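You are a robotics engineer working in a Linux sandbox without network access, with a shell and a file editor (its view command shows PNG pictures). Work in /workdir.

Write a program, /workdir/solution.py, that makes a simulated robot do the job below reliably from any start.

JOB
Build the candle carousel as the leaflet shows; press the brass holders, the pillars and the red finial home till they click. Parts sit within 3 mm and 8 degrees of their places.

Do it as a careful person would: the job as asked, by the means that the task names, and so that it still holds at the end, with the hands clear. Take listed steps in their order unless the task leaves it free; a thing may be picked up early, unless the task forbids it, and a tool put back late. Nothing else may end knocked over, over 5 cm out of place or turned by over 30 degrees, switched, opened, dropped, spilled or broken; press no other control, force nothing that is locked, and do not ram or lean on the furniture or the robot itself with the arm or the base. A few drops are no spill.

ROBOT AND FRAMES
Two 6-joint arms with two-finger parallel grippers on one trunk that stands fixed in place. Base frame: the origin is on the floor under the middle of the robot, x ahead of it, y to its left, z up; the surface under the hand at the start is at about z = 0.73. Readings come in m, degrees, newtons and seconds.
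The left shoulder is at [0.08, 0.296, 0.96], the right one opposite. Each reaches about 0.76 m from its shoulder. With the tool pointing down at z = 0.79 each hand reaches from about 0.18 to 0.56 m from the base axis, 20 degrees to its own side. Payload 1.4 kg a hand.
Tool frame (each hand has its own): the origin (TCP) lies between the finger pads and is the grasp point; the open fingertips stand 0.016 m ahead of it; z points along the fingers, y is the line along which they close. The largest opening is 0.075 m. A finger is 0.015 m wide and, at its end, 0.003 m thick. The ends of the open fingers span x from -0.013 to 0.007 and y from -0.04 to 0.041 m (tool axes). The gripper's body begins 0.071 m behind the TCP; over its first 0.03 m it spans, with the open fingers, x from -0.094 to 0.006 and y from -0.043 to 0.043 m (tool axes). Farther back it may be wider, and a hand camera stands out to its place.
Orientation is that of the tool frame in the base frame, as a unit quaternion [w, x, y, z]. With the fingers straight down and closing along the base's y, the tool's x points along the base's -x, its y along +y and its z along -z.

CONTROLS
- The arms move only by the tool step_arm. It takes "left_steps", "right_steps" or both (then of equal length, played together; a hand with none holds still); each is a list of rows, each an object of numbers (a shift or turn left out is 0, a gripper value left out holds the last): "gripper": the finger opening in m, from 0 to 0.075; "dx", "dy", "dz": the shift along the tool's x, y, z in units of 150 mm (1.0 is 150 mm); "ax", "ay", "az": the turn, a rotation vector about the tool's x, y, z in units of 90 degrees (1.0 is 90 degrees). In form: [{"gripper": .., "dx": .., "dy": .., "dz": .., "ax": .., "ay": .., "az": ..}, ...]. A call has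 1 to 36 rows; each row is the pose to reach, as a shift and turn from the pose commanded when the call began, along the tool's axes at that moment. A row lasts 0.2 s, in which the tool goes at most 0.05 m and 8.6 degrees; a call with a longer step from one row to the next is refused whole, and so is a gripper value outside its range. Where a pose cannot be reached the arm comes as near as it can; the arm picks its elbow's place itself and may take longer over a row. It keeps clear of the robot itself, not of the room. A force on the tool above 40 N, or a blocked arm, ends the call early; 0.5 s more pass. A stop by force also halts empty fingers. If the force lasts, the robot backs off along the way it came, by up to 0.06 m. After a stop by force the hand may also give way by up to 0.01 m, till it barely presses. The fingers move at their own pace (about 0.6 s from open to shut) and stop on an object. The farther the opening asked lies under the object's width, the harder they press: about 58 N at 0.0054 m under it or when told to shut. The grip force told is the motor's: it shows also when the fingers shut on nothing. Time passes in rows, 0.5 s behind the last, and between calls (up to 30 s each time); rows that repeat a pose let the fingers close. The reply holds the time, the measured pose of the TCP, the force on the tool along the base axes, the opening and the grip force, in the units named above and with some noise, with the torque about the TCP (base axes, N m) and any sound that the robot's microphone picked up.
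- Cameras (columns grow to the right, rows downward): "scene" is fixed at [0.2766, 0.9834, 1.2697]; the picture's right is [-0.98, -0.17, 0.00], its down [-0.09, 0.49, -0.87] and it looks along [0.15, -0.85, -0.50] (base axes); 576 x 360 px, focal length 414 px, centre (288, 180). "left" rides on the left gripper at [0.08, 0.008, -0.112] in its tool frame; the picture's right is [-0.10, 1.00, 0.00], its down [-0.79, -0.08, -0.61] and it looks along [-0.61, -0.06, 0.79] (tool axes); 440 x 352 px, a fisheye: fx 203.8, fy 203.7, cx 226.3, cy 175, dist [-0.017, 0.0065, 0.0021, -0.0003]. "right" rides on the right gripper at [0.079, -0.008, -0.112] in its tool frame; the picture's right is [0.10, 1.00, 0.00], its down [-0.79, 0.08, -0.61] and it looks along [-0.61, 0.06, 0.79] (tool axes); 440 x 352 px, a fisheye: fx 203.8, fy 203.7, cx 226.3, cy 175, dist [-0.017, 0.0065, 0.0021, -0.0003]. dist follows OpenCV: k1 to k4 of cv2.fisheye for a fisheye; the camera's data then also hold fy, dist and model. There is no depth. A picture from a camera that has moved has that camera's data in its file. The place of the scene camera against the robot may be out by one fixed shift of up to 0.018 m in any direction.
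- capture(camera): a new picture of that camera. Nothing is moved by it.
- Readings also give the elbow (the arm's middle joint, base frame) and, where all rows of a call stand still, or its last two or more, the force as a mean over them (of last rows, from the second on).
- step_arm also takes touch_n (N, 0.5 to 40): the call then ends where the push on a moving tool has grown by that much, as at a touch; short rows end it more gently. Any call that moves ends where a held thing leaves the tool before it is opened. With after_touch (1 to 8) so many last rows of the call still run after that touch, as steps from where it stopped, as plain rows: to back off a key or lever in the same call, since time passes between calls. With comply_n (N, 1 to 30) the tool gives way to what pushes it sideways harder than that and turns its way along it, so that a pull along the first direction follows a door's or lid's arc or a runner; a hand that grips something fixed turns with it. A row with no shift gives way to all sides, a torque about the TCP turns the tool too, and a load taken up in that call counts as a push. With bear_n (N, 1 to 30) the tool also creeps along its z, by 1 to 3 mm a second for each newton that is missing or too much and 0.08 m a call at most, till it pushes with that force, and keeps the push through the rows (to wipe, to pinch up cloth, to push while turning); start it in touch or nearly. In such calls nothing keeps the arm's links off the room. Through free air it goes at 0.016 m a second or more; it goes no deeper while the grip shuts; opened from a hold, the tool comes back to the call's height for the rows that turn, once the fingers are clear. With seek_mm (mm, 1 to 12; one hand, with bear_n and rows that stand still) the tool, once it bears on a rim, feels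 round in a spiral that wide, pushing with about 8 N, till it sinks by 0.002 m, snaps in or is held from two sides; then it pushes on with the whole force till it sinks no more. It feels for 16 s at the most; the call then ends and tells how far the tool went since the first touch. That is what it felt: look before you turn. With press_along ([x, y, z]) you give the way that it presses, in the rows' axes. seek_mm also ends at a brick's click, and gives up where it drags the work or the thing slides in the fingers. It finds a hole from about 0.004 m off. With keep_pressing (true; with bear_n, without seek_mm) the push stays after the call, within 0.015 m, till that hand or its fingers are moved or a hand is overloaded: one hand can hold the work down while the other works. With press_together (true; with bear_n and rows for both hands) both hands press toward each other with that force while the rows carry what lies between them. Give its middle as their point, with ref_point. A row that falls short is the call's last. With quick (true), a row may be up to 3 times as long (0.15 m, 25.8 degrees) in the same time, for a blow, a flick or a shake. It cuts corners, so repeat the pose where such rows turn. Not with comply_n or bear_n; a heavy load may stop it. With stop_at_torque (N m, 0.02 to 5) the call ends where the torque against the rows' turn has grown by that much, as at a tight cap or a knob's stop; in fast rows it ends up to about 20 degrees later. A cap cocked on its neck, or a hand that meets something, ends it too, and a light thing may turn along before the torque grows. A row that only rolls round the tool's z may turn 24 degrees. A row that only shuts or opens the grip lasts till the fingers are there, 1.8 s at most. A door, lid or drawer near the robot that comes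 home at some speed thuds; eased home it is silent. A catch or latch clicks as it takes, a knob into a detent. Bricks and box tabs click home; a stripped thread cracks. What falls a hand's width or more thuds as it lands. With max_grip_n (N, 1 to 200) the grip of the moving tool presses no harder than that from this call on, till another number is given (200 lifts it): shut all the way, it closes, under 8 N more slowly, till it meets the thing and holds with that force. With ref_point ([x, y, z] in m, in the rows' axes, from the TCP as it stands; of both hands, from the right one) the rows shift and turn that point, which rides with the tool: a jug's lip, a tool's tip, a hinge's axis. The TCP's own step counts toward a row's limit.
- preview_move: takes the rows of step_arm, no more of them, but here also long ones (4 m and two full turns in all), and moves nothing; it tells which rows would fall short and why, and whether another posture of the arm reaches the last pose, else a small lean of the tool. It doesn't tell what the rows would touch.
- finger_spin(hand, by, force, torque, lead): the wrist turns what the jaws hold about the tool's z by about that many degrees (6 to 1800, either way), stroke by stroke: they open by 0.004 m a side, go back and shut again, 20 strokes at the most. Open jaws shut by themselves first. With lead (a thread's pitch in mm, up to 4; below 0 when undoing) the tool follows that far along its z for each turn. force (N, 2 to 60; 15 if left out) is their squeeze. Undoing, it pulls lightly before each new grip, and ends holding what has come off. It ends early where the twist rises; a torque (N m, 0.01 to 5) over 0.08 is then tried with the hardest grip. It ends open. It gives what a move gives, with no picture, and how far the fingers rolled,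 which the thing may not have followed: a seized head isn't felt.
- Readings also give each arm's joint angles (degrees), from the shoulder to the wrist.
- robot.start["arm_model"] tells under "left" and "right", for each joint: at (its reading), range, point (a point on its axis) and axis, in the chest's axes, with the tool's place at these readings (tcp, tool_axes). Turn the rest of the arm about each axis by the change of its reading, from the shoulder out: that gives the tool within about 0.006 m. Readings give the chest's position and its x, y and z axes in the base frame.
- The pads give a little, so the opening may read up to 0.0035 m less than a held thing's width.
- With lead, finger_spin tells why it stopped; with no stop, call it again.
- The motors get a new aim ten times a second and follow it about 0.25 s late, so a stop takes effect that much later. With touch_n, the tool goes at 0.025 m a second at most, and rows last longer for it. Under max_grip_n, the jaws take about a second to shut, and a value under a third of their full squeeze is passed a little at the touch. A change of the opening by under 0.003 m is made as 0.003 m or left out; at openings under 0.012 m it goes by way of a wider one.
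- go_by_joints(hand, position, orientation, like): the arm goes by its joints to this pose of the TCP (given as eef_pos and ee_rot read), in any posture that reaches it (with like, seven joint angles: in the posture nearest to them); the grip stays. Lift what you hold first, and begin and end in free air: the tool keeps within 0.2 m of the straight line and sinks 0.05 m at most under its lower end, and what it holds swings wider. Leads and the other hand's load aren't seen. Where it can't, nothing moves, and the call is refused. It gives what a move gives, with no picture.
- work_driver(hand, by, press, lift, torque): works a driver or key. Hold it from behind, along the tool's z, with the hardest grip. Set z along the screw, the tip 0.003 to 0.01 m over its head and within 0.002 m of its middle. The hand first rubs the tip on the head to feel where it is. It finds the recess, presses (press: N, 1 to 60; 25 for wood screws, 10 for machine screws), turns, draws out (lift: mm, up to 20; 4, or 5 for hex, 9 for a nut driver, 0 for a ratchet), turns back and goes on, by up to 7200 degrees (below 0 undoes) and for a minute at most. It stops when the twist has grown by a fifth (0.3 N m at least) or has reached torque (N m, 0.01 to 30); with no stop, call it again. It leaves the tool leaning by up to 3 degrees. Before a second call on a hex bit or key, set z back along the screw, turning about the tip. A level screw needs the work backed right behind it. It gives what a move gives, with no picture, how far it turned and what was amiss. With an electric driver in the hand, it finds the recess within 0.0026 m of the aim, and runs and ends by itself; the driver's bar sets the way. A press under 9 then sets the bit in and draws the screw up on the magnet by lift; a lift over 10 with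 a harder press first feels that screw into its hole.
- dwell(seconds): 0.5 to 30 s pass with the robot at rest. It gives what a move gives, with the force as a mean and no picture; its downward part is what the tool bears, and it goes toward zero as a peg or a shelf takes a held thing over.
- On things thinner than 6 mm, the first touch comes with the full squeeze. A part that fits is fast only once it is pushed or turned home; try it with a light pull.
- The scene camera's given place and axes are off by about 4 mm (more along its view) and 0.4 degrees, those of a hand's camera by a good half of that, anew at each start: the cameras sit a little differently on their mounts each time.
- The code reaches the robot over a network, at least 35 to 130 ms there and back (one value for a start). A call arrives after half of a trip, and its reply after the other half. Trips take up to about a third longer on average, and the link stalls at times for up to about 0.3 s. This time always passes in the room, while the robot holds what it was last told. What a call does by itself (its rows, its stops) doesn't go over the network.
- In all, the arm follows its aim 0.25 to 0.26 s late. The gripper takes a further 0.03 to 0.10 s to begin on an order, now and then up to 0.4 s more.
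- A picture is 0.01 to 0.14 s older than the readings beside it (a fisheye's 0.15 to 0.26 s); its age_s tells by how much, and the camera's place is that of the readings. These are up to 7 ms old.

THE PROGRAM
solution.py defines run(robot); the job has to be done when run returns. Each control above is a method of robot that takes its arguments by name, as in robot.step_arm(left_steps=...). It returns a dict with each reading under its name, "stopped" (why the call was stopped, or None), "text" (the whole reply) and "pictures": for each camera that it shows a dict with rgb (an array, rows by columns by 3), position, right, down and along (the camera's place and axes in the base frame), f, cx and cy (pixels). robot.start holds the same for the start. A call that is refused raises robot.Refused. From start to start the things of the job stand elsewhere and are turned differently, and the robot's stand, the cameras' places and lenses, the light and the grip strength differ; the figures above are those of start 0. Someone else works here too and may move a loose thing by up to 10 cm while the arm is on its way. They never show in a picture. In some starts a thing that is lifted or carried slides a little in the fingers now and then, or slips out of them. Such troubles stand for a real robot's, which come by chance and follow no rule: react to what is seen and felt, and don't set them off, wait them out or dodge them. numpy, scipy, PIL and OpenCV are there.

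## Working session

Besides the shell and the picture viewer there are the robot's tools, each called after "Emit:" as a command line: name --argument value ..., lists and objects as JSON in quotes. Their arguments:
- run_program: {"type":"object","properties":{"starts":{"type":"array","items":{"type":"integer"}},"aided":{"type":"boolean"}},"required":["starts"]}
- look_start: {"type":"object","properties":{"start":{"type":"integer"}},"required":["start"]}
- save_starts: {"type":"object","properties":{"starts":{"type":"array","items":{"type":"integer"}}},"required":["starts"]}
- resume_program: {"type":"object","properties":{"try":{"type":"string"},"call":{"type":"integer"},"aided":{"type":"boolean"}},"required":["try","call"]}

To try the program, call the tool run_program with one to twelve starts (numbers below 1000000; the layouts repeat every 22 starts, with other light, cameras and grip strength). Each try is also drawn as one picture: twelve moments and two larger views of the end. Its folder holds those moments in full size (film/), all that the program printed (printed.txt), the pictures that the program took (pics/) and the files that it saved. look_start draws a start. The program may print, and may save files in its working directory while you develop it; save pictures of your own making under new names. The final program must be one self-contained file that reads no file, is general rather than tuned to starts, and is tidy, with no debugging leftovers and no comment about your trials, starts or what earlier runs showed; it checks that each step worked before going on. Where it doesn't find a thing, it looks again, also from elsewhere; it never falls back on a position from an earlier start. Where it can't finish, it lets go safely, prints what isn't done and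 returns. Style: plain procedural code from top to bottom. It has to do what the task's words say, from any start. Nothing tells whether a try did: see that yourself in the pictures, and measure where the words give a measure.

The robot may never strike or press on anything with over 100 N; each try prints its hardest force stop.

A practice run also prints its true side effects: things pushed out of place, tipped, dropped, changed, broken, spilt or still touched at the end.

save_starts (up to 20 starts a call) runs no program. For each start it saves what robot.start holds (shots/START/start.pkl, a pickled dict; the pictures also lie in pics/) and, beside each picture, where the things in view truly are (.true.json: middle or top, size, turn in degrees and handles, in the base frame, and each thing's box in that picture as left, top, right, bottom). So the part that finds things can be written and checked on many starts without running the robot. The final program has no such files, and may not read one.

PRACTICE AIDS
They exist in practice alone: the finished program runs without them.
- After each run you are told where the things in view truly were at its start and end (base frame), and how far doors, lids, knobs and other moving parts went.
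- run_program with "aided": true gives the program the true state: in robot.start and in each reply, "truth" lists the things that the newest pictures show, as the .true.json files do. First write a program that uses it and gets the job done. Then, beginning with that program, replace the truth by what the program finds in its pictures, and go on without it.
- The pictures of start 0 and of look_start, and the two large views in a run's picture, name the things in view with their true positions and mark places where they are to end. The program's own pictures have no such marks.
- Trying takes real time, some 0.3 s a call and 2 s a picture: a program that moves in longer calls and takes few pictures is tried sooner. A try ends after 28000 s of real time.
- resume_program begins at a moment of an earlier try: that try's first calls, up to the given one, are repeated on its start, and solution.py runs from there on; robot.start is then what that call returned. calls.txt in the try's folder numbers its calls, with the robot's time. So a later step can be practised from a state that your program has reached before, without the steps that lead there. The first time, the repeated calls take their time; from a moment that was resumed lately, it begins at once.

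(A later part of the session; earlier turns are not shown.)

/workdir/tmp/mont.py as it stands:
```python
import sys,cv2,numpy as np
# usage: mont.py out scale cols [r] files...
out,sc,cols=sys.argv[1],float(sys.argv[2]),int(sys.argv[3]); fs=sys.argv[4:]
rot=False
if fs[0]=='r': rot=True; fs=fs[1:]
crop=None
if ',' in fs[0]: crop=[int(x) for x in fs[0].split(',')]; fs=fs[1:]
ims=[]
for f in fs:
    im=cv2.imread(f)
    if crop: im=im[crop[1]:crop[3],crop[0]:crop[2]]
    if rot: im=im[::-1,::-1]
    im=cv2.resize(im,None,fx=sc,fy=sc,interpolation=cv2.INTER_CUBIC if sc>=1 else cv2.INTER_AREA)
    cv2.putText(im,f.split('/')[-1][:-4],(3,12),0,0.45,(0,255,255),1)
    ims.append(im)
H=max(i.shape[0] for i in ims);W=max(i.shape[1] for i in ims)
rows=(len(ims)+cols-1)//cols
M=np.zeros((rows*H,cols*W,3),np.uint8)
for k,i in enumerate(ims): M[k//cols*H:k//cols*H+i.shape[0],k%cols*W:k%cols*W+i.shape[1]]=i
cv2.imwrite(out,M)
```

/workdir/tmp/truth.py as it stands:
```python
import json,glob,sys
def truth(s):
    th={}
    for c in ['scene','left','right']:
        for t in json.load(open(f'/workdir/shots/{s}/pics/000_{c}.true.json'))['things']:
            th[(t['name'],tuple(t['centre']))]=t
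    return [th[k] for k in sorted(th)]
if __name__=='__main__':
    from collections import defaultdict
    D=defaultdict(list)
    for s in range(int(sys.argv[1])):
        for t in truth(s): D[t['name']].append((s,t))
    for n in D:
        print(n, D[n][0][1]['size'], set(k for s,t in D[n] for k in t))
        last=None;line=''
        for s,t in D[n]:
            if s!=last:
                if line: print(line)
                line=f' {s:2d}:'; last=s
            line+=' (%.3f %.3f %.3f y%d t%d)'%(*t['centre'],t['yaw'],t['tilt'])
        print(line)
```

```bash
cd /workdir; mkdir -p dev
cat > dev/kin.py <<'E'
import numpy as np
from scipy.spatial.transform import Rotation as Rot
def rx(a): c,s=np.cos(a),np.sin(a); return np.array([[1,0,0],[0,c,-s],[0,s,c]])
def ry(a): c,s=np.cos(a),np.sin(a); return np.array([[c,0,s],[0,1,0],[-s,0,c]])
def rz(a): c,s=np.cos(a),np.sin(a); return np.array([[c,-s,0],[s,c,0],[0,0,1]])
def quat(R):
    q=Rot.from_matrix(R).as_quat(); return [float(q[3]),float(q[0]),float(q[1]),float(q[2])]
def mat(q): return Rot.from_quat([q[1],q[2],q[3],q[0]]).as_matrix()
DOWN=np.diag([-1.,1,-1])
def ori(yaw=0,pitch=0): return rz(np.radians(yaw))@ry(-np.radians(pitch))@DOWN
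SIDE={'left':1,'right':-1}
LO=np.radians([-148,-88,2,-88,-88,-118.]);HI=np.radians([173,118,175,88,88,118.])
L1,L2,A2=0.264,np.hypot(.06,.245),np.arctan2(-.06,.245)
def joints(h,r):
    a=np.radians(r[h+'_joint angles']); s=-SIDE[h]
    return np.array([s*a[0],a[1],a[3],a[4],s*(a[5]-np.pi/2),s*a[6]])
def chain(h,q):
    o=np.array([.06,.3*SIDE[h],.96]);R=rz(q[0]);P=[o];A=[R[:,2]]
    o=o+R@[.02,0,0];P.append(o);A.append(R[:,1]);R=R@ry(q[1])
    o=o+R@[0,0,.264];P.append(o);A.append(R[:,1]);R=R@ry(q[2])
    o=o+R@[-.06,0,.245];P.append(o);A.append(R[:,1]);R=R@ry(q[3])
    o=o+R@[0,0,.074];P.append(o);A.append(R[:,0]);R=R@rx(q[4])
    P.append(o);A.append(R[:,2]);R=R@rz(q[5])
    return o+R@[.044,0,.1663],R,np.array(P),np.array(A)
def fk(h,q): return chain(h,q)[:2]
def ik(h,p,R):
    w=p-R@[.044,0,.1663]-[.06,.3*SIDE[h],.96]
    q1=np.arctan2(w[1],w[0]); M=rz(-q1)@R
    q5=np.arcsin(np.clip(-M[1,2],-1,1)); phi=np.arctan2(M[0,2],M[2,2]); q6=np.arctan2(M[1,0],M[1,1])
    if phi<-np.pi/2: phi+=2*np.pi
    x=np.hypot(w[0],w[1])-.02-.074*np.sin(phi); z=w[2]-.074*np.cos(phi)
    c=(x*x+z*z-L1*L1-L2*L2)/(2*L1*L2)
    if abs(c)>1: return None
    e=np.arccos(c); q2=np.arctan2(x,z)-np.arctan2(L2*np.sin(e),L1+L2*np.cos(e)); q3=e-A2
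    return np.array([q1,q2,q3,phi-q2-q3,q5,q6])
def margin(h,p,R):
    q=ik(h,p,R)
    if q is None: return -1
    lo=LO.copy(); lo[2]=np.radians(25)
    return np.degrees(min((q-lo).min(),(HI-q).min()))
E
cat > tmp/t1.py <<'E'
import sys,pickle; sys.path.insert(0,'dev')
from kin import *
np.set_printoptions(precision=4,suppress=True,linewidth=150)
for s in range(2):
    d=pickle.load(open(f'shots/{s}/start.pkl','rb'))
    for h in SIDE:
        q=joints(h,d);p,R=fk(h,q)
        print(p-d[h+'_eef_pos'],Rot.from_matrix(R.T@mat(d[h+'_ee_rot'])).as_rotvec(),np.degrees(ik(h,p,R)-q))
# max reach from arm base as function of tilt and tilt direction (relative to radial)
for z in [0.775,0.87,0.95]:
  print('z',z)
  for tilt in [-40,-30,-20,-10,0,10,20,30,40,60,90]:
    row=[]
    for yaw in [0,30,60,80,90,100,110,120,130]:
        ok=[r for r in np.arange(.1,.8,.005) if margin('left',np.array([.06+r,.3,z]),ori(yaw,tilt))>3]
        row.append('%.2f-%.2f'%(min(ok),max(ok)) if ok else '    -    ')
    print('%3d'%tilt,*row)
E
python3 tmp/t1.py
```

```text
[-0.0002 -0.     -0.0003] [ 0.0003 -0.0004  0.0012] [ 0.  0.  0.  0. -0. -0.]
[-0.0003 -0.0001 -0.0005] [-0.0017 -0.0019  0.0008] [ 0. -0.  0. -0.  0.  0.]
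[ 0.0002  0.0003 -0.0002] [ 0.0004 -0.0008 -0.0001] [ 0. -0. -0.  0. -0.  0.]
[-0.0001 -0.0001  0.    ] [-0.0017  0.0003  0.0003] [ 0. -0.  0. -0. -0.  0.]
z 0.775
-40 0.10-0.29 0.10-0.31 0.10-0.38 0.10-0.46 0.10-0.50 0.10-0.53 0.10-0.57 0.10-0.61 0.10-0.38
-30 0.10-0.34 0.10-0.36 0.10-0.42 0.10-0.48 0.10-0.51 0.10-0.54 0.10-0.57 0.10-0.60 0.10-0.36
-20 0.10-0.40 0.10-0.41 0.10-0.46 0.10-0.50 0.10-0.52 0.10-0.54 0.10-0.56 0.11-0.58 0.15-0.32
-10 0.10-0.45 0.10-0.45 0.10-0.48 0.10-0.51 0.10-0.52 0.10-0.54 0.11-0.55 0.13-0.57 0.15-0.25
  0 0.10-0.49 0.10-0.49 0.10-0.51 0.10-0.52 0.10-0.53 0.10-0.54 0.11-0.54 0.12-0.46 0.13-0.15
 10 0.10-0.53 0.10-0.53 0.10-0.53 0.10-0.53 0.10-0.53 0.10-0.53 0.10-0.53 0.10-0.14     -    
 20 0.15-0.57 0.14-0.56 0.12-0.55 0.10-0.54 0.10-0.53 0.10-0.52 0.23-0.51     -         -    
 30 0.19-0.61 0.18-0.60 0.13-0.57 0.10-0.54 0.12-0.52 0.21-0.51     -         -         -    
 40 0.24-0.65 0.21-0.64 0.11-0.59 0.14-0.54 0.21-0.52 0.42-0.49     -         -         -    
 60 0.31-0.72 0.27-0.69 0.18-0.62 0.31-0.53     -         -         -         -         -    
 90 0.59-0.75 0.56-0.72 0.48-0.65     -         -         -         -         -         -    
z 0.87
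-40 0.10-0.22 0.10-0.25 0.10-0.33 0.10-0.42 0.10-0.48 0.10-0.53 0.10-0.56 0.10-0.60 0.10-0.38
-30 0.10-0.28 0.10-0.31 0.10-0.38 0.10-0.45 0.10-0.49 0.10-0.53 0.10-0.56 0.10-0.59 0.10-0.36
-20 0.10-0.35 0.10-0.36 0.10-0.42 0.10-0.47 0.10-0.50 0.10-0.52 0.10-0.55 0.10-0.57 0.10-0.32
-10 0.10-0.41 0.10-0.42 0.10-0.45 0.10-0.49 0.10-0.50 0.10-0.52 0.10-0.54 0.10-0.55 0.10-0.25
  0 0.10-0.46 0.10-0.47 0.10-0.48 0.10-0.50 0.10-0.51 0.10-0.51 0.10-0.52 0.10-0.46 0.10-0.15
 10 0.10-0.51 0.10-0.51 0.10-0.51 0.10-0.51 0.10-0.51 0.10-0.50 0.10-0.50 0.10-0.14     -    
 20 0.10-0.55 0.10-0.54 0.10-0.53 0.10-0.51 0.10-0.50 0.10-0.49 0.23-0.47     -         -    
 30 0.10-0.59 0.10-0.58 0.10-0.55 0.10-0.52 0.12-0.50 0.21-0.47     -         -         -    
 40 0.11-0.64 0.10-0.62 0.10-0.57 0.14-0.52 0.21-0.49 0.42-0.44     -         -         -    
 60 0.28-0.71 0.13-0.69 0.18-0.61 0.31-0.52     -         -         -         -         -    
 90 0.53-0.77 0.49-0.74 0.41-0.67     -         -         -         -         -         -    
z 0.95
-40     -         -         -     0.10-0.33 0.10-0.41 0.10-0.49 0.10-0.54 0.11-0.58 0.11-0.38
-30     -         -     0.10-0.26 0.10-0.37 0.10-0.43 0.10-0.48 0.10-0.53 0.11-0.56 0.12-0.36
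-20 0.10-0.23 0.10-0.26 0.10-0.33 0.10-0.40 0.10-0.44 0.10-0.48 0.10-0.51 0.10-0.54 0.11-0.32
-10 0.10-0.33 0.10-0.34 0.10-0.38 0.10-0.43 0.10-0.45 0.10-0.47 0.10-0.49 0.10-0.51 0.11-0.25
  0 0.10-0.41 0.10-0.41 0.10-0.43 0.10-0.44 0.10-0.45 0.10-0.46 0.10-0.46 0.11-0.46 0.11-0.15
 10 0.10-0.47 0.10-0.47 0.10-0.46 0.10-0.45 0.10-0.45 0.10-0.44 0.11-0.43 0.12-0.14     -    
 20 0.10-0.52 0.10-0.51 0.10-0.49 0.10-0.46 0.11-0.44 0.12-0.42 0.23-0.39     -         -    
 30 0.10-0.56 0.10-0.55 0.10-0.52 0.12-0.47 0.14-0.43 0.21-0.38     -         -         -    
 40 0.10-0.61 0.10-0.59 0.12-0.54 0.15-0.47 0.21-0.40     -         -         -         -    
 60 0.17-0.70 0.14-0.67 0.18-0.59 0.31-0.45     -         -         -         -         -    
 90 0.36-0.77 0.32-0.74 0.40-0.67     -         -         -         -         -         -    
```

```bash
cd /workdir; cat > dev/ex.py <<'E'
import sys,pickle,time; sys.path.insert(0,'/workdir/dev')
from kin import *
class Ex:
    def __init__(s,robot):
        s.robot=robot; s.log=[]; s.r=robot.start; s.cmd={h:(np.array(s.r[h+'_eef_pos']),mat(s.r[h+'_ee_rot'])) for h in SIDE}; s.n=0
    def go(s,h,p,R,settle=True):
        p=np.array(p,float)
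        if margin(h,p,R)<1: print('unreachable',h,p); return False
        try: s.r=s.robot.go_by_joints(hand=h,position=[float(x) for x in p],orientation=quat(R))
        except s.robot.Refused as e: print('refused',h,p,e); return False
        s.cmd[h]=(p,R)
        if s.r['stopped']: print('stopped',s.r['stopped'])
        if settle: s.r=s.robot.dwell(seconds=0.6)
        return True
    def rows(s,h,poses,g=None):
        p0,R0=s.cmd[h]; out=[]
        for p,R in poses:
            d=R0.T@(p-p0)/.15; a=Rot.from_matrix(R0.T@R).as_rotvec()/(np.pi/2)
            row=dict(dx=float(d[0]),dy=float(d[1]),dz=float(d[2]),ax=float(a[0]),ay=float(a[1]),az=float(a[2]))
            if g is not None: row['gripper']=g
            out.append(row)
        return out
    def line(s,h,p,R=None,step=.03,g=None,hold=0,**kw):
        p0,R0=s.cmd[h]; p=np.array(p,float); R=R0 if R is None else R
        v=Rot.from_matrix(R0.T@R).as_rotvec()
        n=int(max(1,np.ceil(np.linalg.norm(p-p0)/step),np.ceil(np.degrees(np.linalg.norm(v))/7)))
        poses=[(p0+(p-p0)*k/n,R0@Rot.from_rotvec(v*k/n).as_matrix()) for k in range(1,n+1)]+[(p,R)]*hold
        s.r=s.robot.step_arm(**{h+'_steps':s.rows(h,poses,g)},**kw); s.cmd[h]=(p,R)
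        if s.r['stopped']: print('stopped',s.r['stopped'])
        return s.r
    def pose(s,h): return np.array(s.r[h+'_eef_pos']),mat(s.r[h+'_ee_rot'])
    def cap(s,h,tag=''):
        c=s.robot.capture(camera=h)
        s.log.append(dict(h=h,tag=tag,pic=c['pictures'][h],r={k:v for k,v in s.r.items() if k not in('pictures','text')},cmd=dict(s.cmd),truth=c.get('truth')))
        return c['pictures'][h]
    def save(s): pickle.dump(s.log,open('log.pkl','wb'))
def radial(h,p): return np.degrees(np.arctan2(p[1]-.3*SIDE[h],p[0]-.06))
E
cat > solution.py <<'E'
import sys; sys.path.insert(0,'/workdir/dev')
from ex import *
def run(robot):
    e=Ex(robot)
    B=np.array([0.475,0.07,0])
    e.go('right',[0.3,-0.35,1.02],ori(0,0)); e.go('left',[0.3,0.35,1.02],ori(0,0))
    def view(h,p,dyaw,tilt,tag=''):
        if e.go(h,p,ori(radial(h,p)+dyaw,tilt)): e.cap(h,tag)
    for p,dy,t in [([.5,.07,.92],0,10),([.52,.07,.84],20,20),([.52,.1,.82],-20,30),([.5,.13,.81],0,40),([.48,.12,.80],40,20),([.45,.2,.86],0,0),
        ([.42,.3,.9],0,0),([.42,.42,.86],0,0),([.38,.36,.80],0,0),([.42,.34,.79],0,35),([.34,.17,.79],0,0),([.34,.17,.79],20,30),([.4,.4,.9],0,0),
        ([.58,.42,.86],0,20),([.6,.42,.83],0,40),([.55,.35,.88],-30,10),([.4,.3,1.0],0,0),([.4,.1,1.0],0,0)]:
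        view('left',p,dy,t)
    for p,t in [([.66,.17,.97],90),([.66,.05,.97],90),([.66,-.02,.97],85),([.63,.0,.92],85),([.63,.08,.92],85),([.63,.17,.92],85),([.60,.17,.87],80),([.6,.08,.87],80)]:
        if e.go('left',p,ori(-10,t)): e.cap('left','leaf')
    e.go('left',[0.45,0.3,1.02],ori(0,30));e.go('left',[0.3,0.4,1.0],ori(0,0))
    for p,dy,t in [([.4,-.2,1.0],0,0),([.36,-.2,.86],0,0),([.38,-.12,.86],0,30),([.40,-.24,.85],0,45),([.42,-.13,.89],-20,60),([.42,-.26,.90],0,70),([.42,-.26,.97],0,50),([.52,-.2,.97],0,20),([.56,-.2,.97],0,25),([.56,-.32,.97],0,25),
        ([.54,-.12,.95],0,25),([.45,.0,.96],0,20),([.47,.05,.93],0,30),([.36,-.03,.9],0,20),([.33,-.02,.83],0,35),([.31,-.18,.84],0,20),([.3,-.3,.9],0,0)]:
        view('right',p,dy,t)
    e.save()
E
```

```text
(no output)
```

Emit:
run_program --starts '[6]'

```text
start 6: the program ran to its end; ended at 109 s after 128 calls; force stops 0; side effects: none; picture: runs/005_start6/film.png
truly, at the start (base frame, m): carousel base middle [0.475, 0.07, 0.757], turned -90.0 degrees; small candle middle [0.33, -0.1, 0.774], turned -90.0 degrees; small candle middle [0.33, -0.16, 0.774], turned -90.0 degrees; small candle middle [0.33, -0.22, 0.774], turned -90.0 degrees; small candle middle [0.33, -0.28, 0.774], turned -90.0 degrees; white turntable middle [0.5, -0.26, 0.837], turned -90.0 degrees; wooden fir middle [0.277, -0.197, 0.76], turned 24.0 degrees; wooden fir middle [0.286, -0.026, 0.772], turned -75.0 degrees; wooden fir middle [0.455, -0.177, 0.772], turned -54.0 degrees; red crossbar middle [0.593, -0.17, 0.759], turned -90.0 degrees; fan wheel middle [0.561, 0.412, 0.757], turned 18.0 degrees; turned pillar middle [0.5, -0.095, 0.815], turned -90.0 degrees; turned pillar middle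 [0.5, -0.16, 0.815], turned -90.0 degrees; brass candle holder middle [0.294, 0.172, 0.756], turned 8.0 degrees; brass candle holder middle [0.3, 0.467, 0.756], turned -169.0 degrees; brass candle holder middle [0.379, 0.338, 0.756], turned -78.0 degrees
truly, at the end (base frame, m): carousel base middle [0.475, 0.07, 0.757], turned -90.0 degrees; small candle middle [0.33, -0.1, 0.774], turned -90.0 degrees; small candle middle [0.33, -0.16, 0.774], turned -90.0 degrees; small candle middle [0.33, -0.22, 0.774], turned -90.0 degrees; small candle middle [0.33, -0.28, 0.774], turned -90.0 degrees; white turntable middle [0.5, -0.26, 0.837], turned -90.0 degrees; wooden fir middle [0.277, -0.197, 0.76], turned 24.0 degrees; wooden fir middle [0.286, -0.026, 0.772], turned -75.0 degrees; wooden fir middle [0.455, -0.177, 0.772], turned -54.0 degrees; red crossbar middle [0.593, -0.17, 0.759], turned -90.0 degrees; fan wheel middle [0.561, 0.412, 0.757], turned 18.0 degrees; turned pillar middle [0.5, -0.095, 0.815], turned -90.0 degrees; turned pillar middle [0.5, -0.16, 0.815], turned -90.0 degrees; brass candle holder middle [0.294, 0.172, 0.756], turned 8.0 degrees; brass candle holder middle [0.3, 0.467, 0.756], turned -169.0 degrees; brass candle holder middle [0.379, 0.338, 0.756], turned -78.0 degrees
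unreachable left [0.5  0.07 0.92]
unreachable left [0.4 0.1 1. ]
unreachable right [ 0.4 -0.2  1. ]
```

```bash
cd /workdir; L=($(ls runs/005_start6/pics/*_left.png | tail -n +2)); R=($(ls runs/005_start6/pics/*_right.png| tail -n +2)); echo ${#L[@]} ${#R[@]}; python3 tmp/mont.py tmp/a.png 1.1 4 r 0,0,440,270 ${L[@]:0:16};  python3 tmp/mont.py tmp/b.png 1.5 3 r 30,0,410,220 ${L[@]:16:8}; python3 tmp/mont.py tmp/c.png 1.1 4 r 0,0,440,270 ${R[@]:0:16}
```

```text
24 16
```

View /workdir/tmp/a.png

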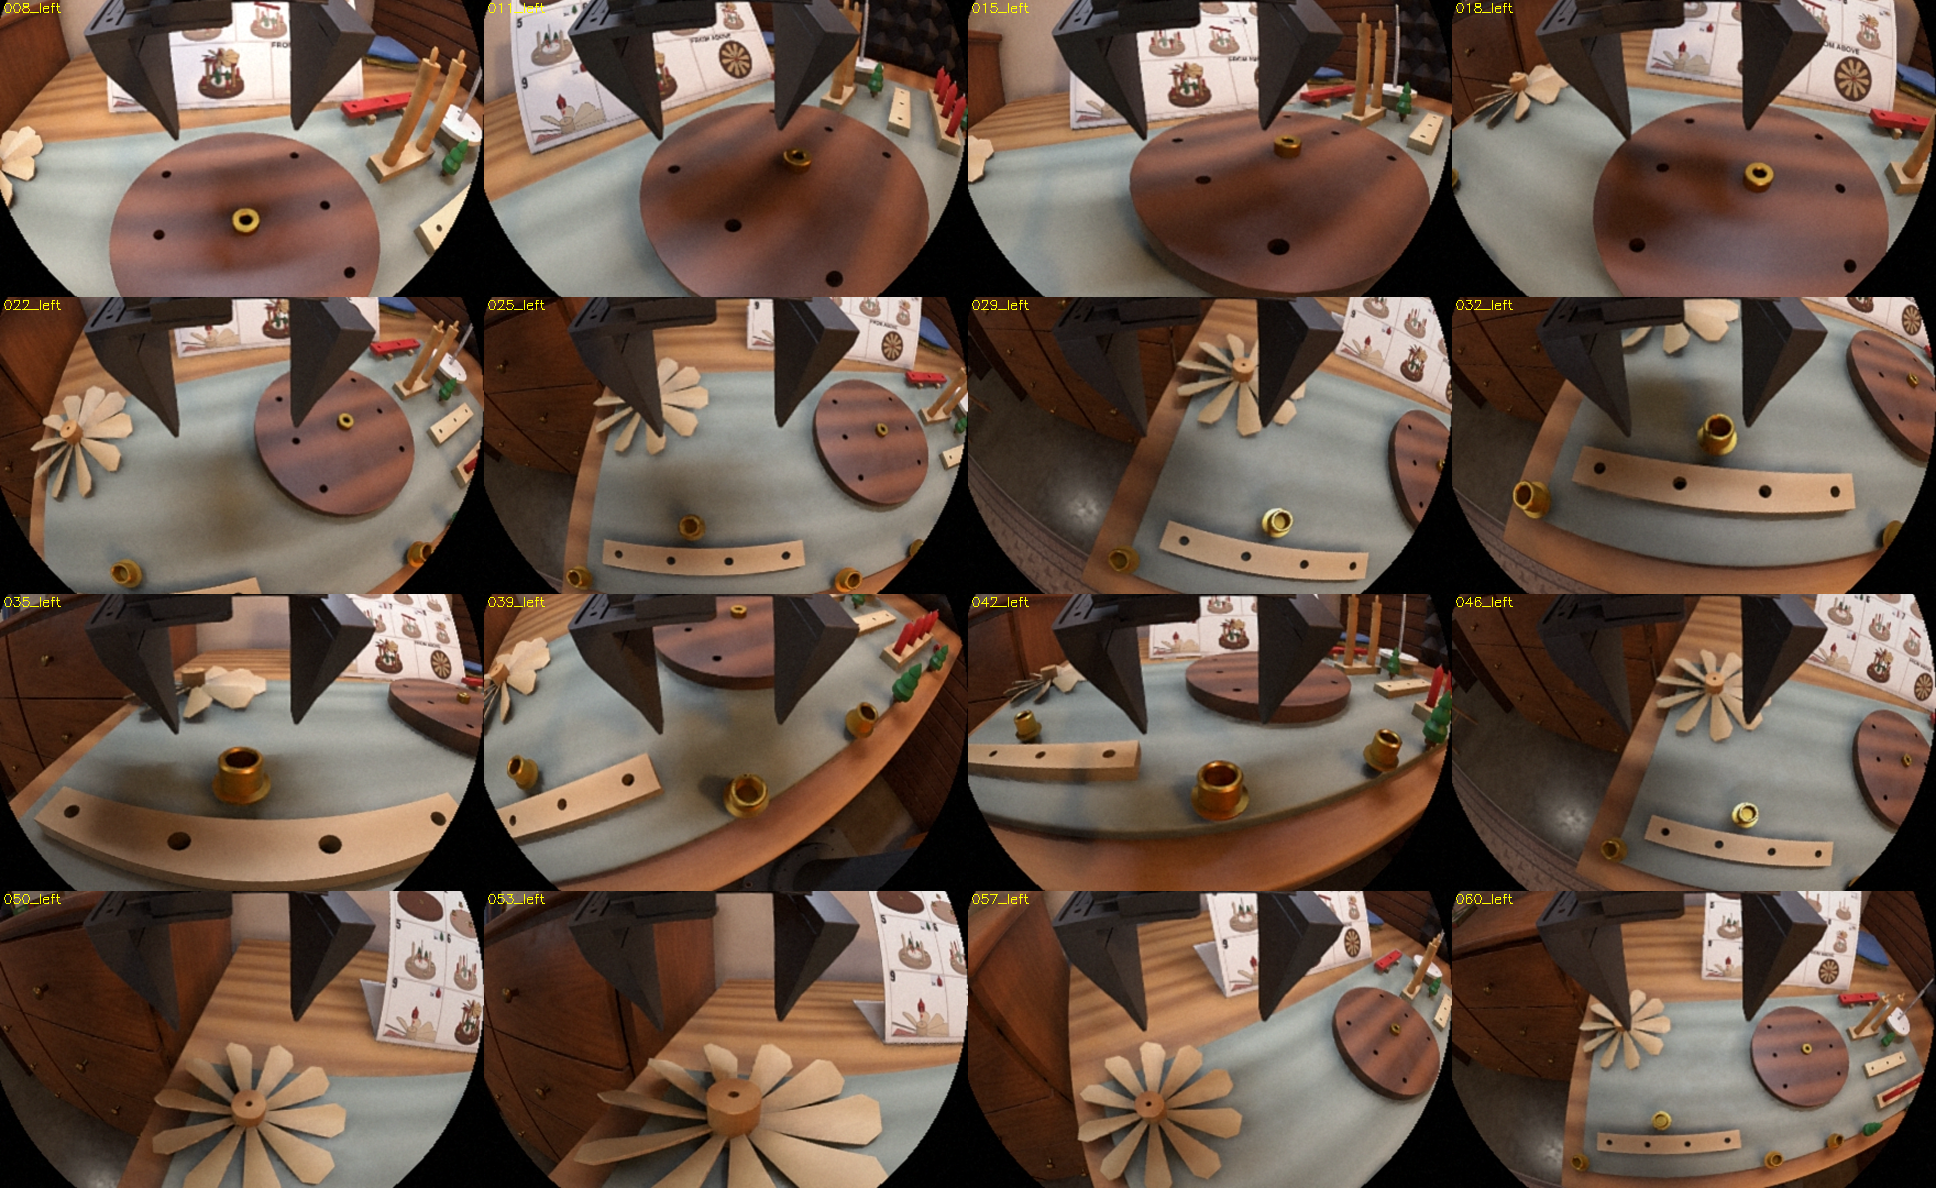

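View /workdir/tmp/b.png

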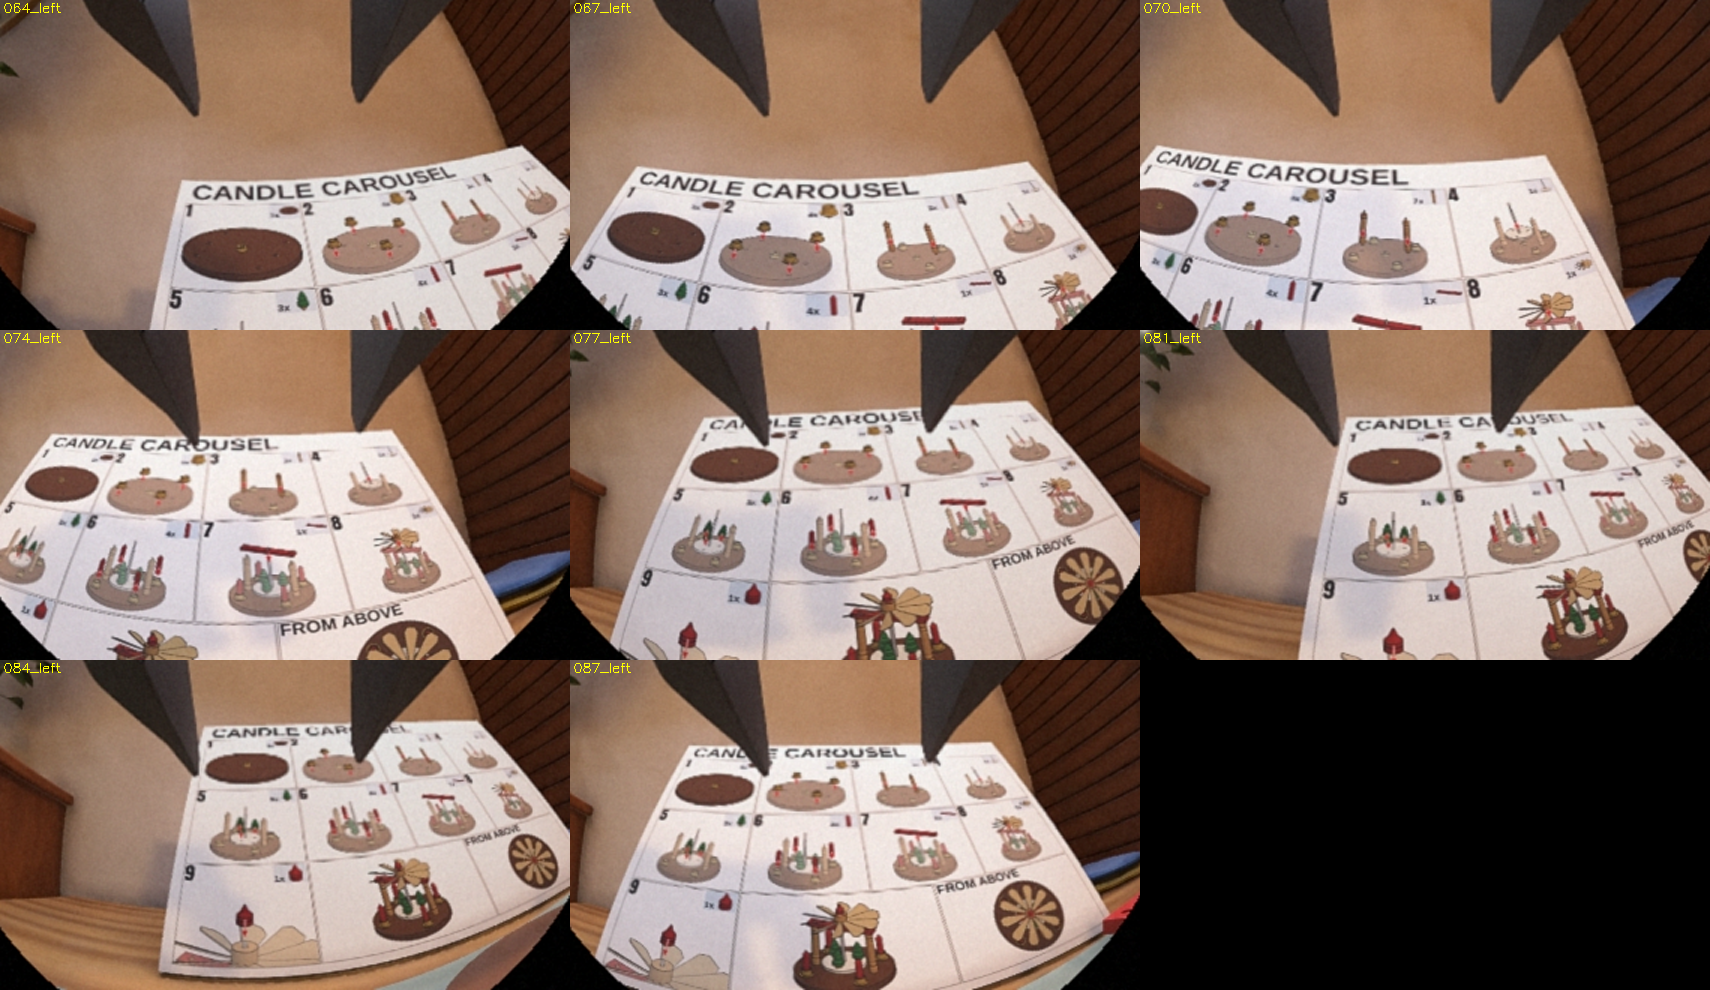

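View /workdir/tmp/c.png

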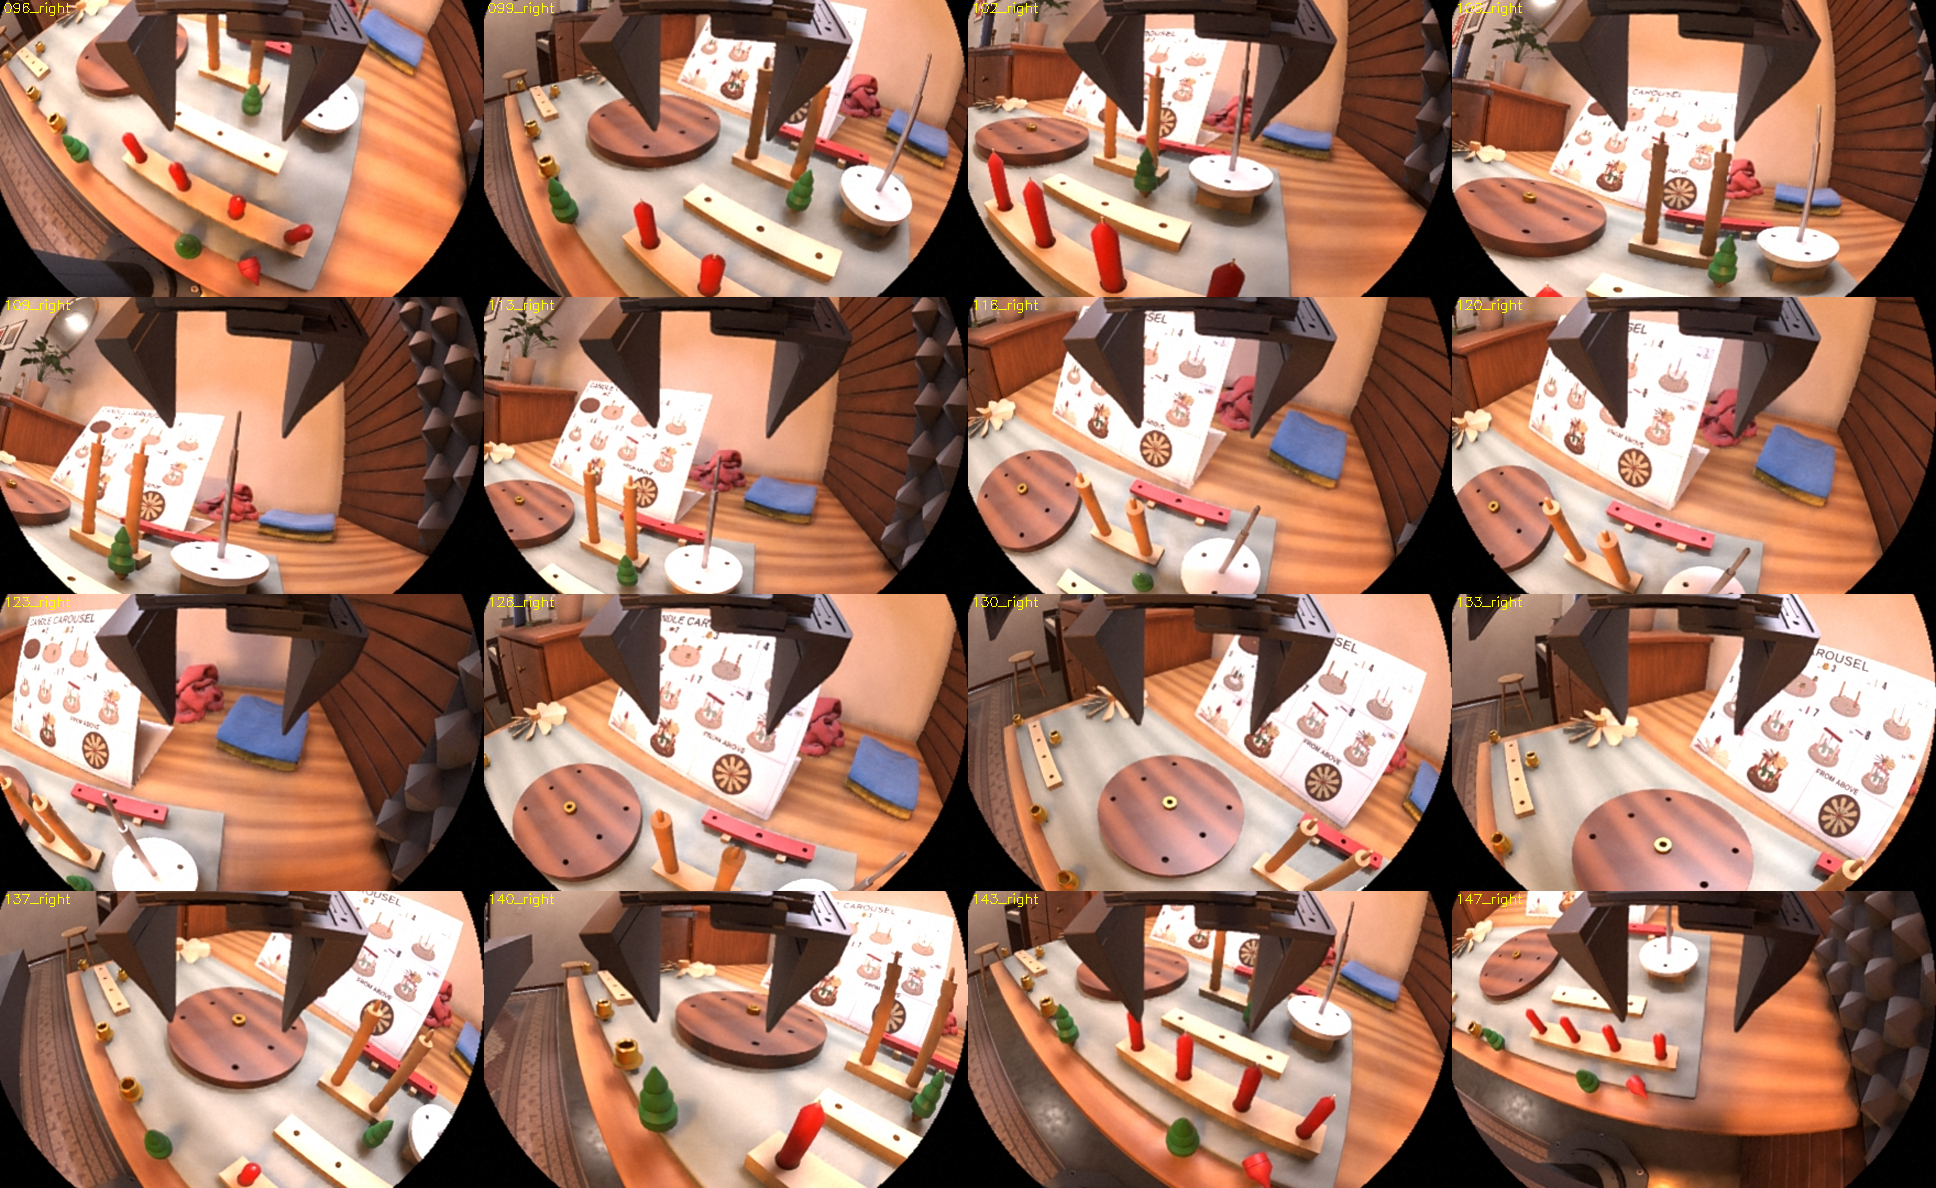

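```bash
cd /workdir; cat > tmp/crops.py <<'E'
import sys,cv2,numpy as np
# crops.py out size(px out) cols  file:cx,cy,half (coordinates in 180deg-rotated 0..270 crop, scale 1.1 montage tile if prefixed m)
out,S,cols=sys.argv[1],int(sys.argv[2]),int(sys.argv[3]); ims=[]
for a in sys.argv[4:]:
    f,c=a.split(':'); m=c[0]=='m'; x,y,h=[float(v) for v in c.lstrip('m').split(',')]
    if m: x=439-(x%484)/1.1; y=269-(y%297)/1.1
    im=cv2.imread(f); k=S/(2*h)
    M=np.array([[-k,0,S/2+k*x],[0,-k,S/2+k*y]])
    o=cv2.warpAffine(im,M,(S,S),flags=cv2.INTER_CUBIC); cv2.putText(o,f.split('/')[-1][:-4],(3,12),0,0.45,(0,255,255),1); ims.append(o)
while len(ims)%cols: ims.append(ims[0]*0)
cv2.imwrite(out,np.vstack([np.hstack(ims[i:i+cols]) for i in range(0,len(ims),cols)]))
E
P=runs/005_start6/pics; python3 tmp/crops.py tmp/a.png 380 4 $P/035_left.png:m242,775,40 $P/042_left.png:m1220,790,40 $P/015_left.png:m1287,148,25 $P/053_left.png:m733,1105,45 $P/140_right.png:m657,1100,45 $P/143_right.png:m1255,1165,25 $P/096_right.png:m250,270,25 $P/102_right.png:m1108,255,45 $P/106_right.png:m1690,200,70 $P/106_right.png:m1800,200,95 $P/109_right.png:m230,450,45 $P/126_right.png:m755,835,60
```

```text
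(no output)
```

View /workdir/tmp/a.png

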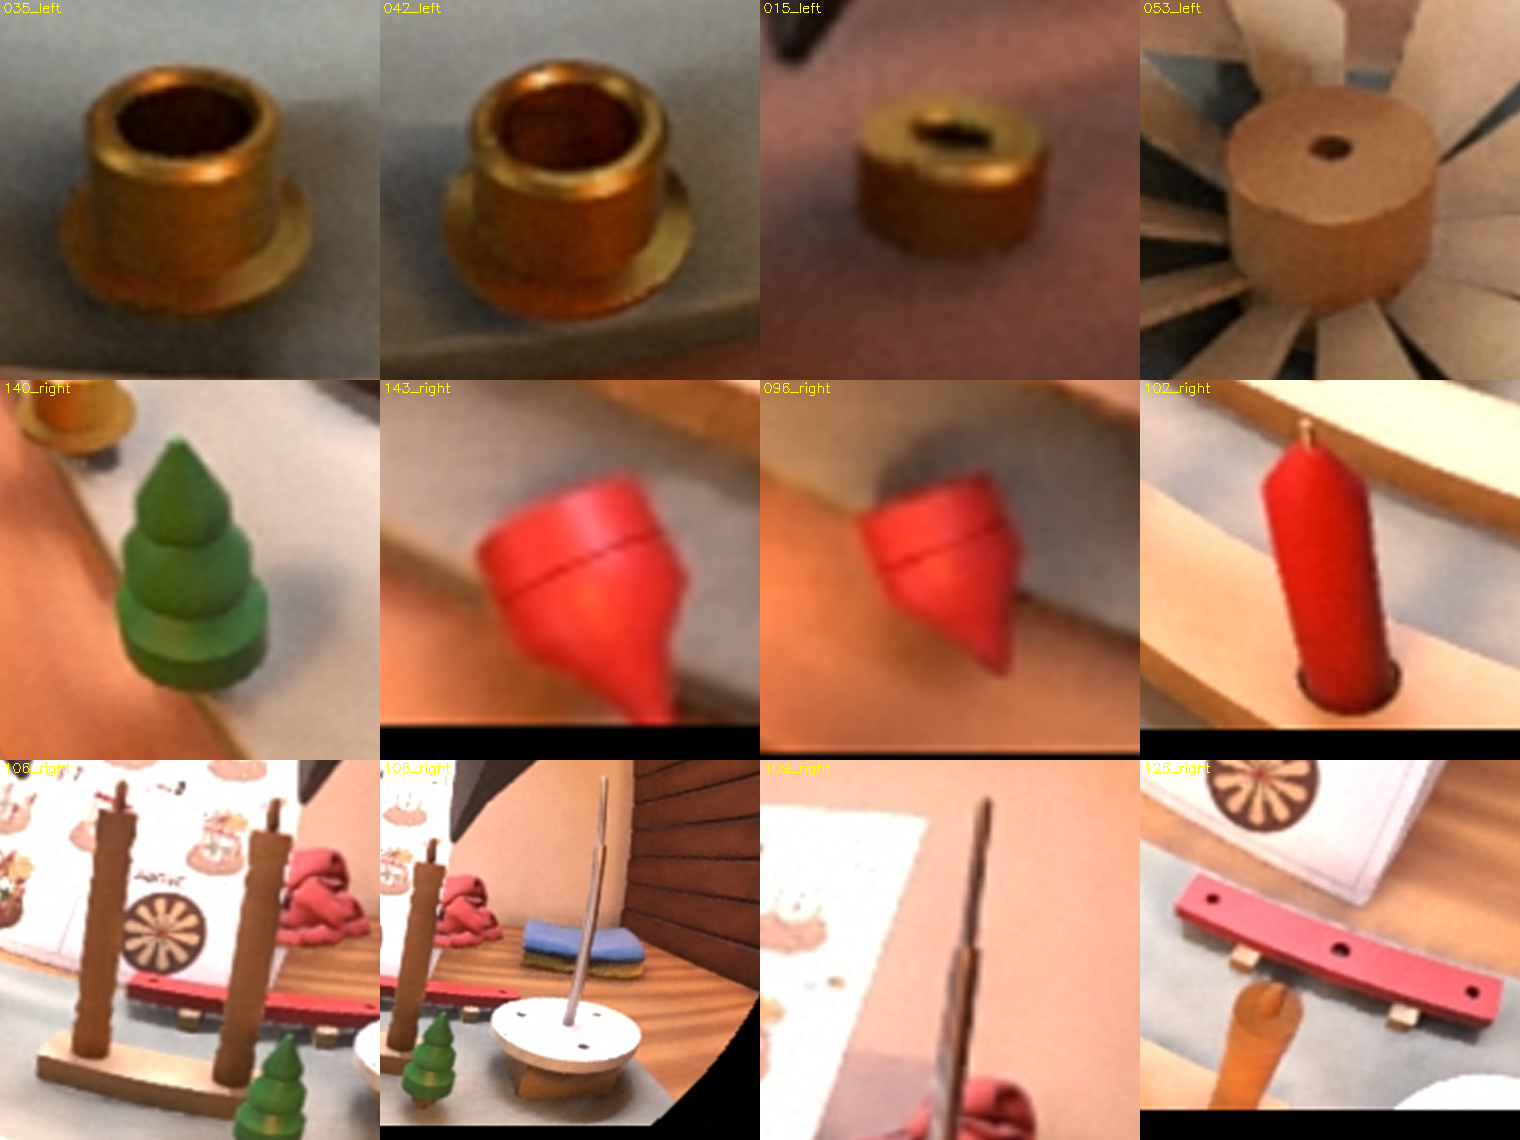

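```bash
cd /workdir; cat > dev/cam.py <<'E'
import numpy as np, cv2
def cam_pose(pic):
    M=np.array([pic['right'],pic['down'],pic['along']],float).T
    u,_,v=np.linalg.svd(M); return np.array(pic['position'],float),u@v
def project(pic,c,R,X):
    Y=(X-c)@R
    if 'dist' not in pic: return np.stack([pic['f']*Y[...,0]/Y[...,2]+pic['cx']-.5,pic['f']*Y[...,1]/Y[...,2]+pic['cy']-.5],-1)
    r=np.hypot(Y[...,0],Y[...,1])+1e-12; t=np.arctan2(r,Y[...,2]); k=pic['dist']; t2=t*t
    s=t*(1+t2*(k[0]+t2*(k[1]+t2*(k[2]+t2*k[3]))))/r
    return np.stack([pic['f']*s*Y[...,0]+pic['cx'],pic['fy']*s*Y[...,1]+pic['cy']],-1)
def rays(pic,R,uv):
    uv=np.asarray(uv,float)
    x=(uv[...,0]-pic['cx'])/pic['f']; y=(uv[...,1]-pic['cy'])/pic['fy']; d=np.hypot(x,y)+1e-12; t=d.copy(); k=pic['dist']
    for _ in range(6): t2=t*t; t=d/(1+t2*(k[0]+t2*(k[1]+t2*(k[2]+t2*k[3]))))
    return np.stack([x/d*np.sin(t),y/d*np.sin(t),np.cos(t)],-1)@R.T
def on_plane(pic,c,R,uv,z):
    d=rays(pic,R,uv); return c+d*((z-c[2])/d[...,2])[...,None]
def topview(pic,c,R,z,x0,x1,y0,y1,res):
    xs=np.arange(x1,x0,-res); ys=np.arange(y1,y0,-res)
    X=np.stack(np.broadcast_arrays(xs[:,None],ys[None,:],z),-1)
    uv=project(pic,c,R,X).astype(np.float32)
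    return cv2.remap(pic['rgb'],uv[...,0],uv[...,1],cv2.INTER_CUBIC)
def blobs(rgb):
    g=np.log(rgb.astype(np.float32).mean(2)+12)
    best=None
    for s in (1.2,1.8,2.7,4):
        b=cv2.GaussianBlur(g,(0,0),s)
        xx=cv2.Sobel(b,-1,2,0)/4;yy=cv2.Sobel(b,-1,0,2)/4;xy=cv2.Sobel(b,-1,1,1)/4
        m=(xx*yy-xy*xy)*(xx+yy>0); m=np.sqrt(np.maximum(m,0))*s*s
        best=m if best is None else np.maximum(best,m)
    pk=(best==cv2.dilate(best,np.ones((7,7))))&(best>0.07)
    y,x=np.nonzero(pk); return np.stack([x,y],1).astype(float),best[y,x]
E
cat > tmp/t2.py <<'E'
import sys,pickle; sys.path.insert(0,'dev')
from kin import *; from cam import *
np.set_printoptions(precision=3,suppress=True,linewidth=170)
L=pickle.load(open('runs/005_start6/log.pkl','rb'))
B=np.array([.475,.07,0]); ims=[]
for i in [15,35,39,30]:
    pic=L[i]['pic'];c,R=cam_pose(pic)
    im=topview(pic,c,R,.755,.2,.75,-.4,.6,.0012)[...,::-1].copy()
    for x in np.arange(-.25,.26,.05):
        for y in np.arange(-.45,.5,.05):
            cv2.circle(im,(int((.6-y-B[1])/.0012),int((.75-x-B[0])/.0012)),1 if abs(x)+abs(y)>.001 else 3,(255,0,0),-1)
    ims.append(im)
cv2.imwrite('tmp/a.png',np.vstack([np.hstack(ims[:2]),np.hstack(ims[2:])]))
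E
python3 tmp/t2.py
```

```text
(no output)
```

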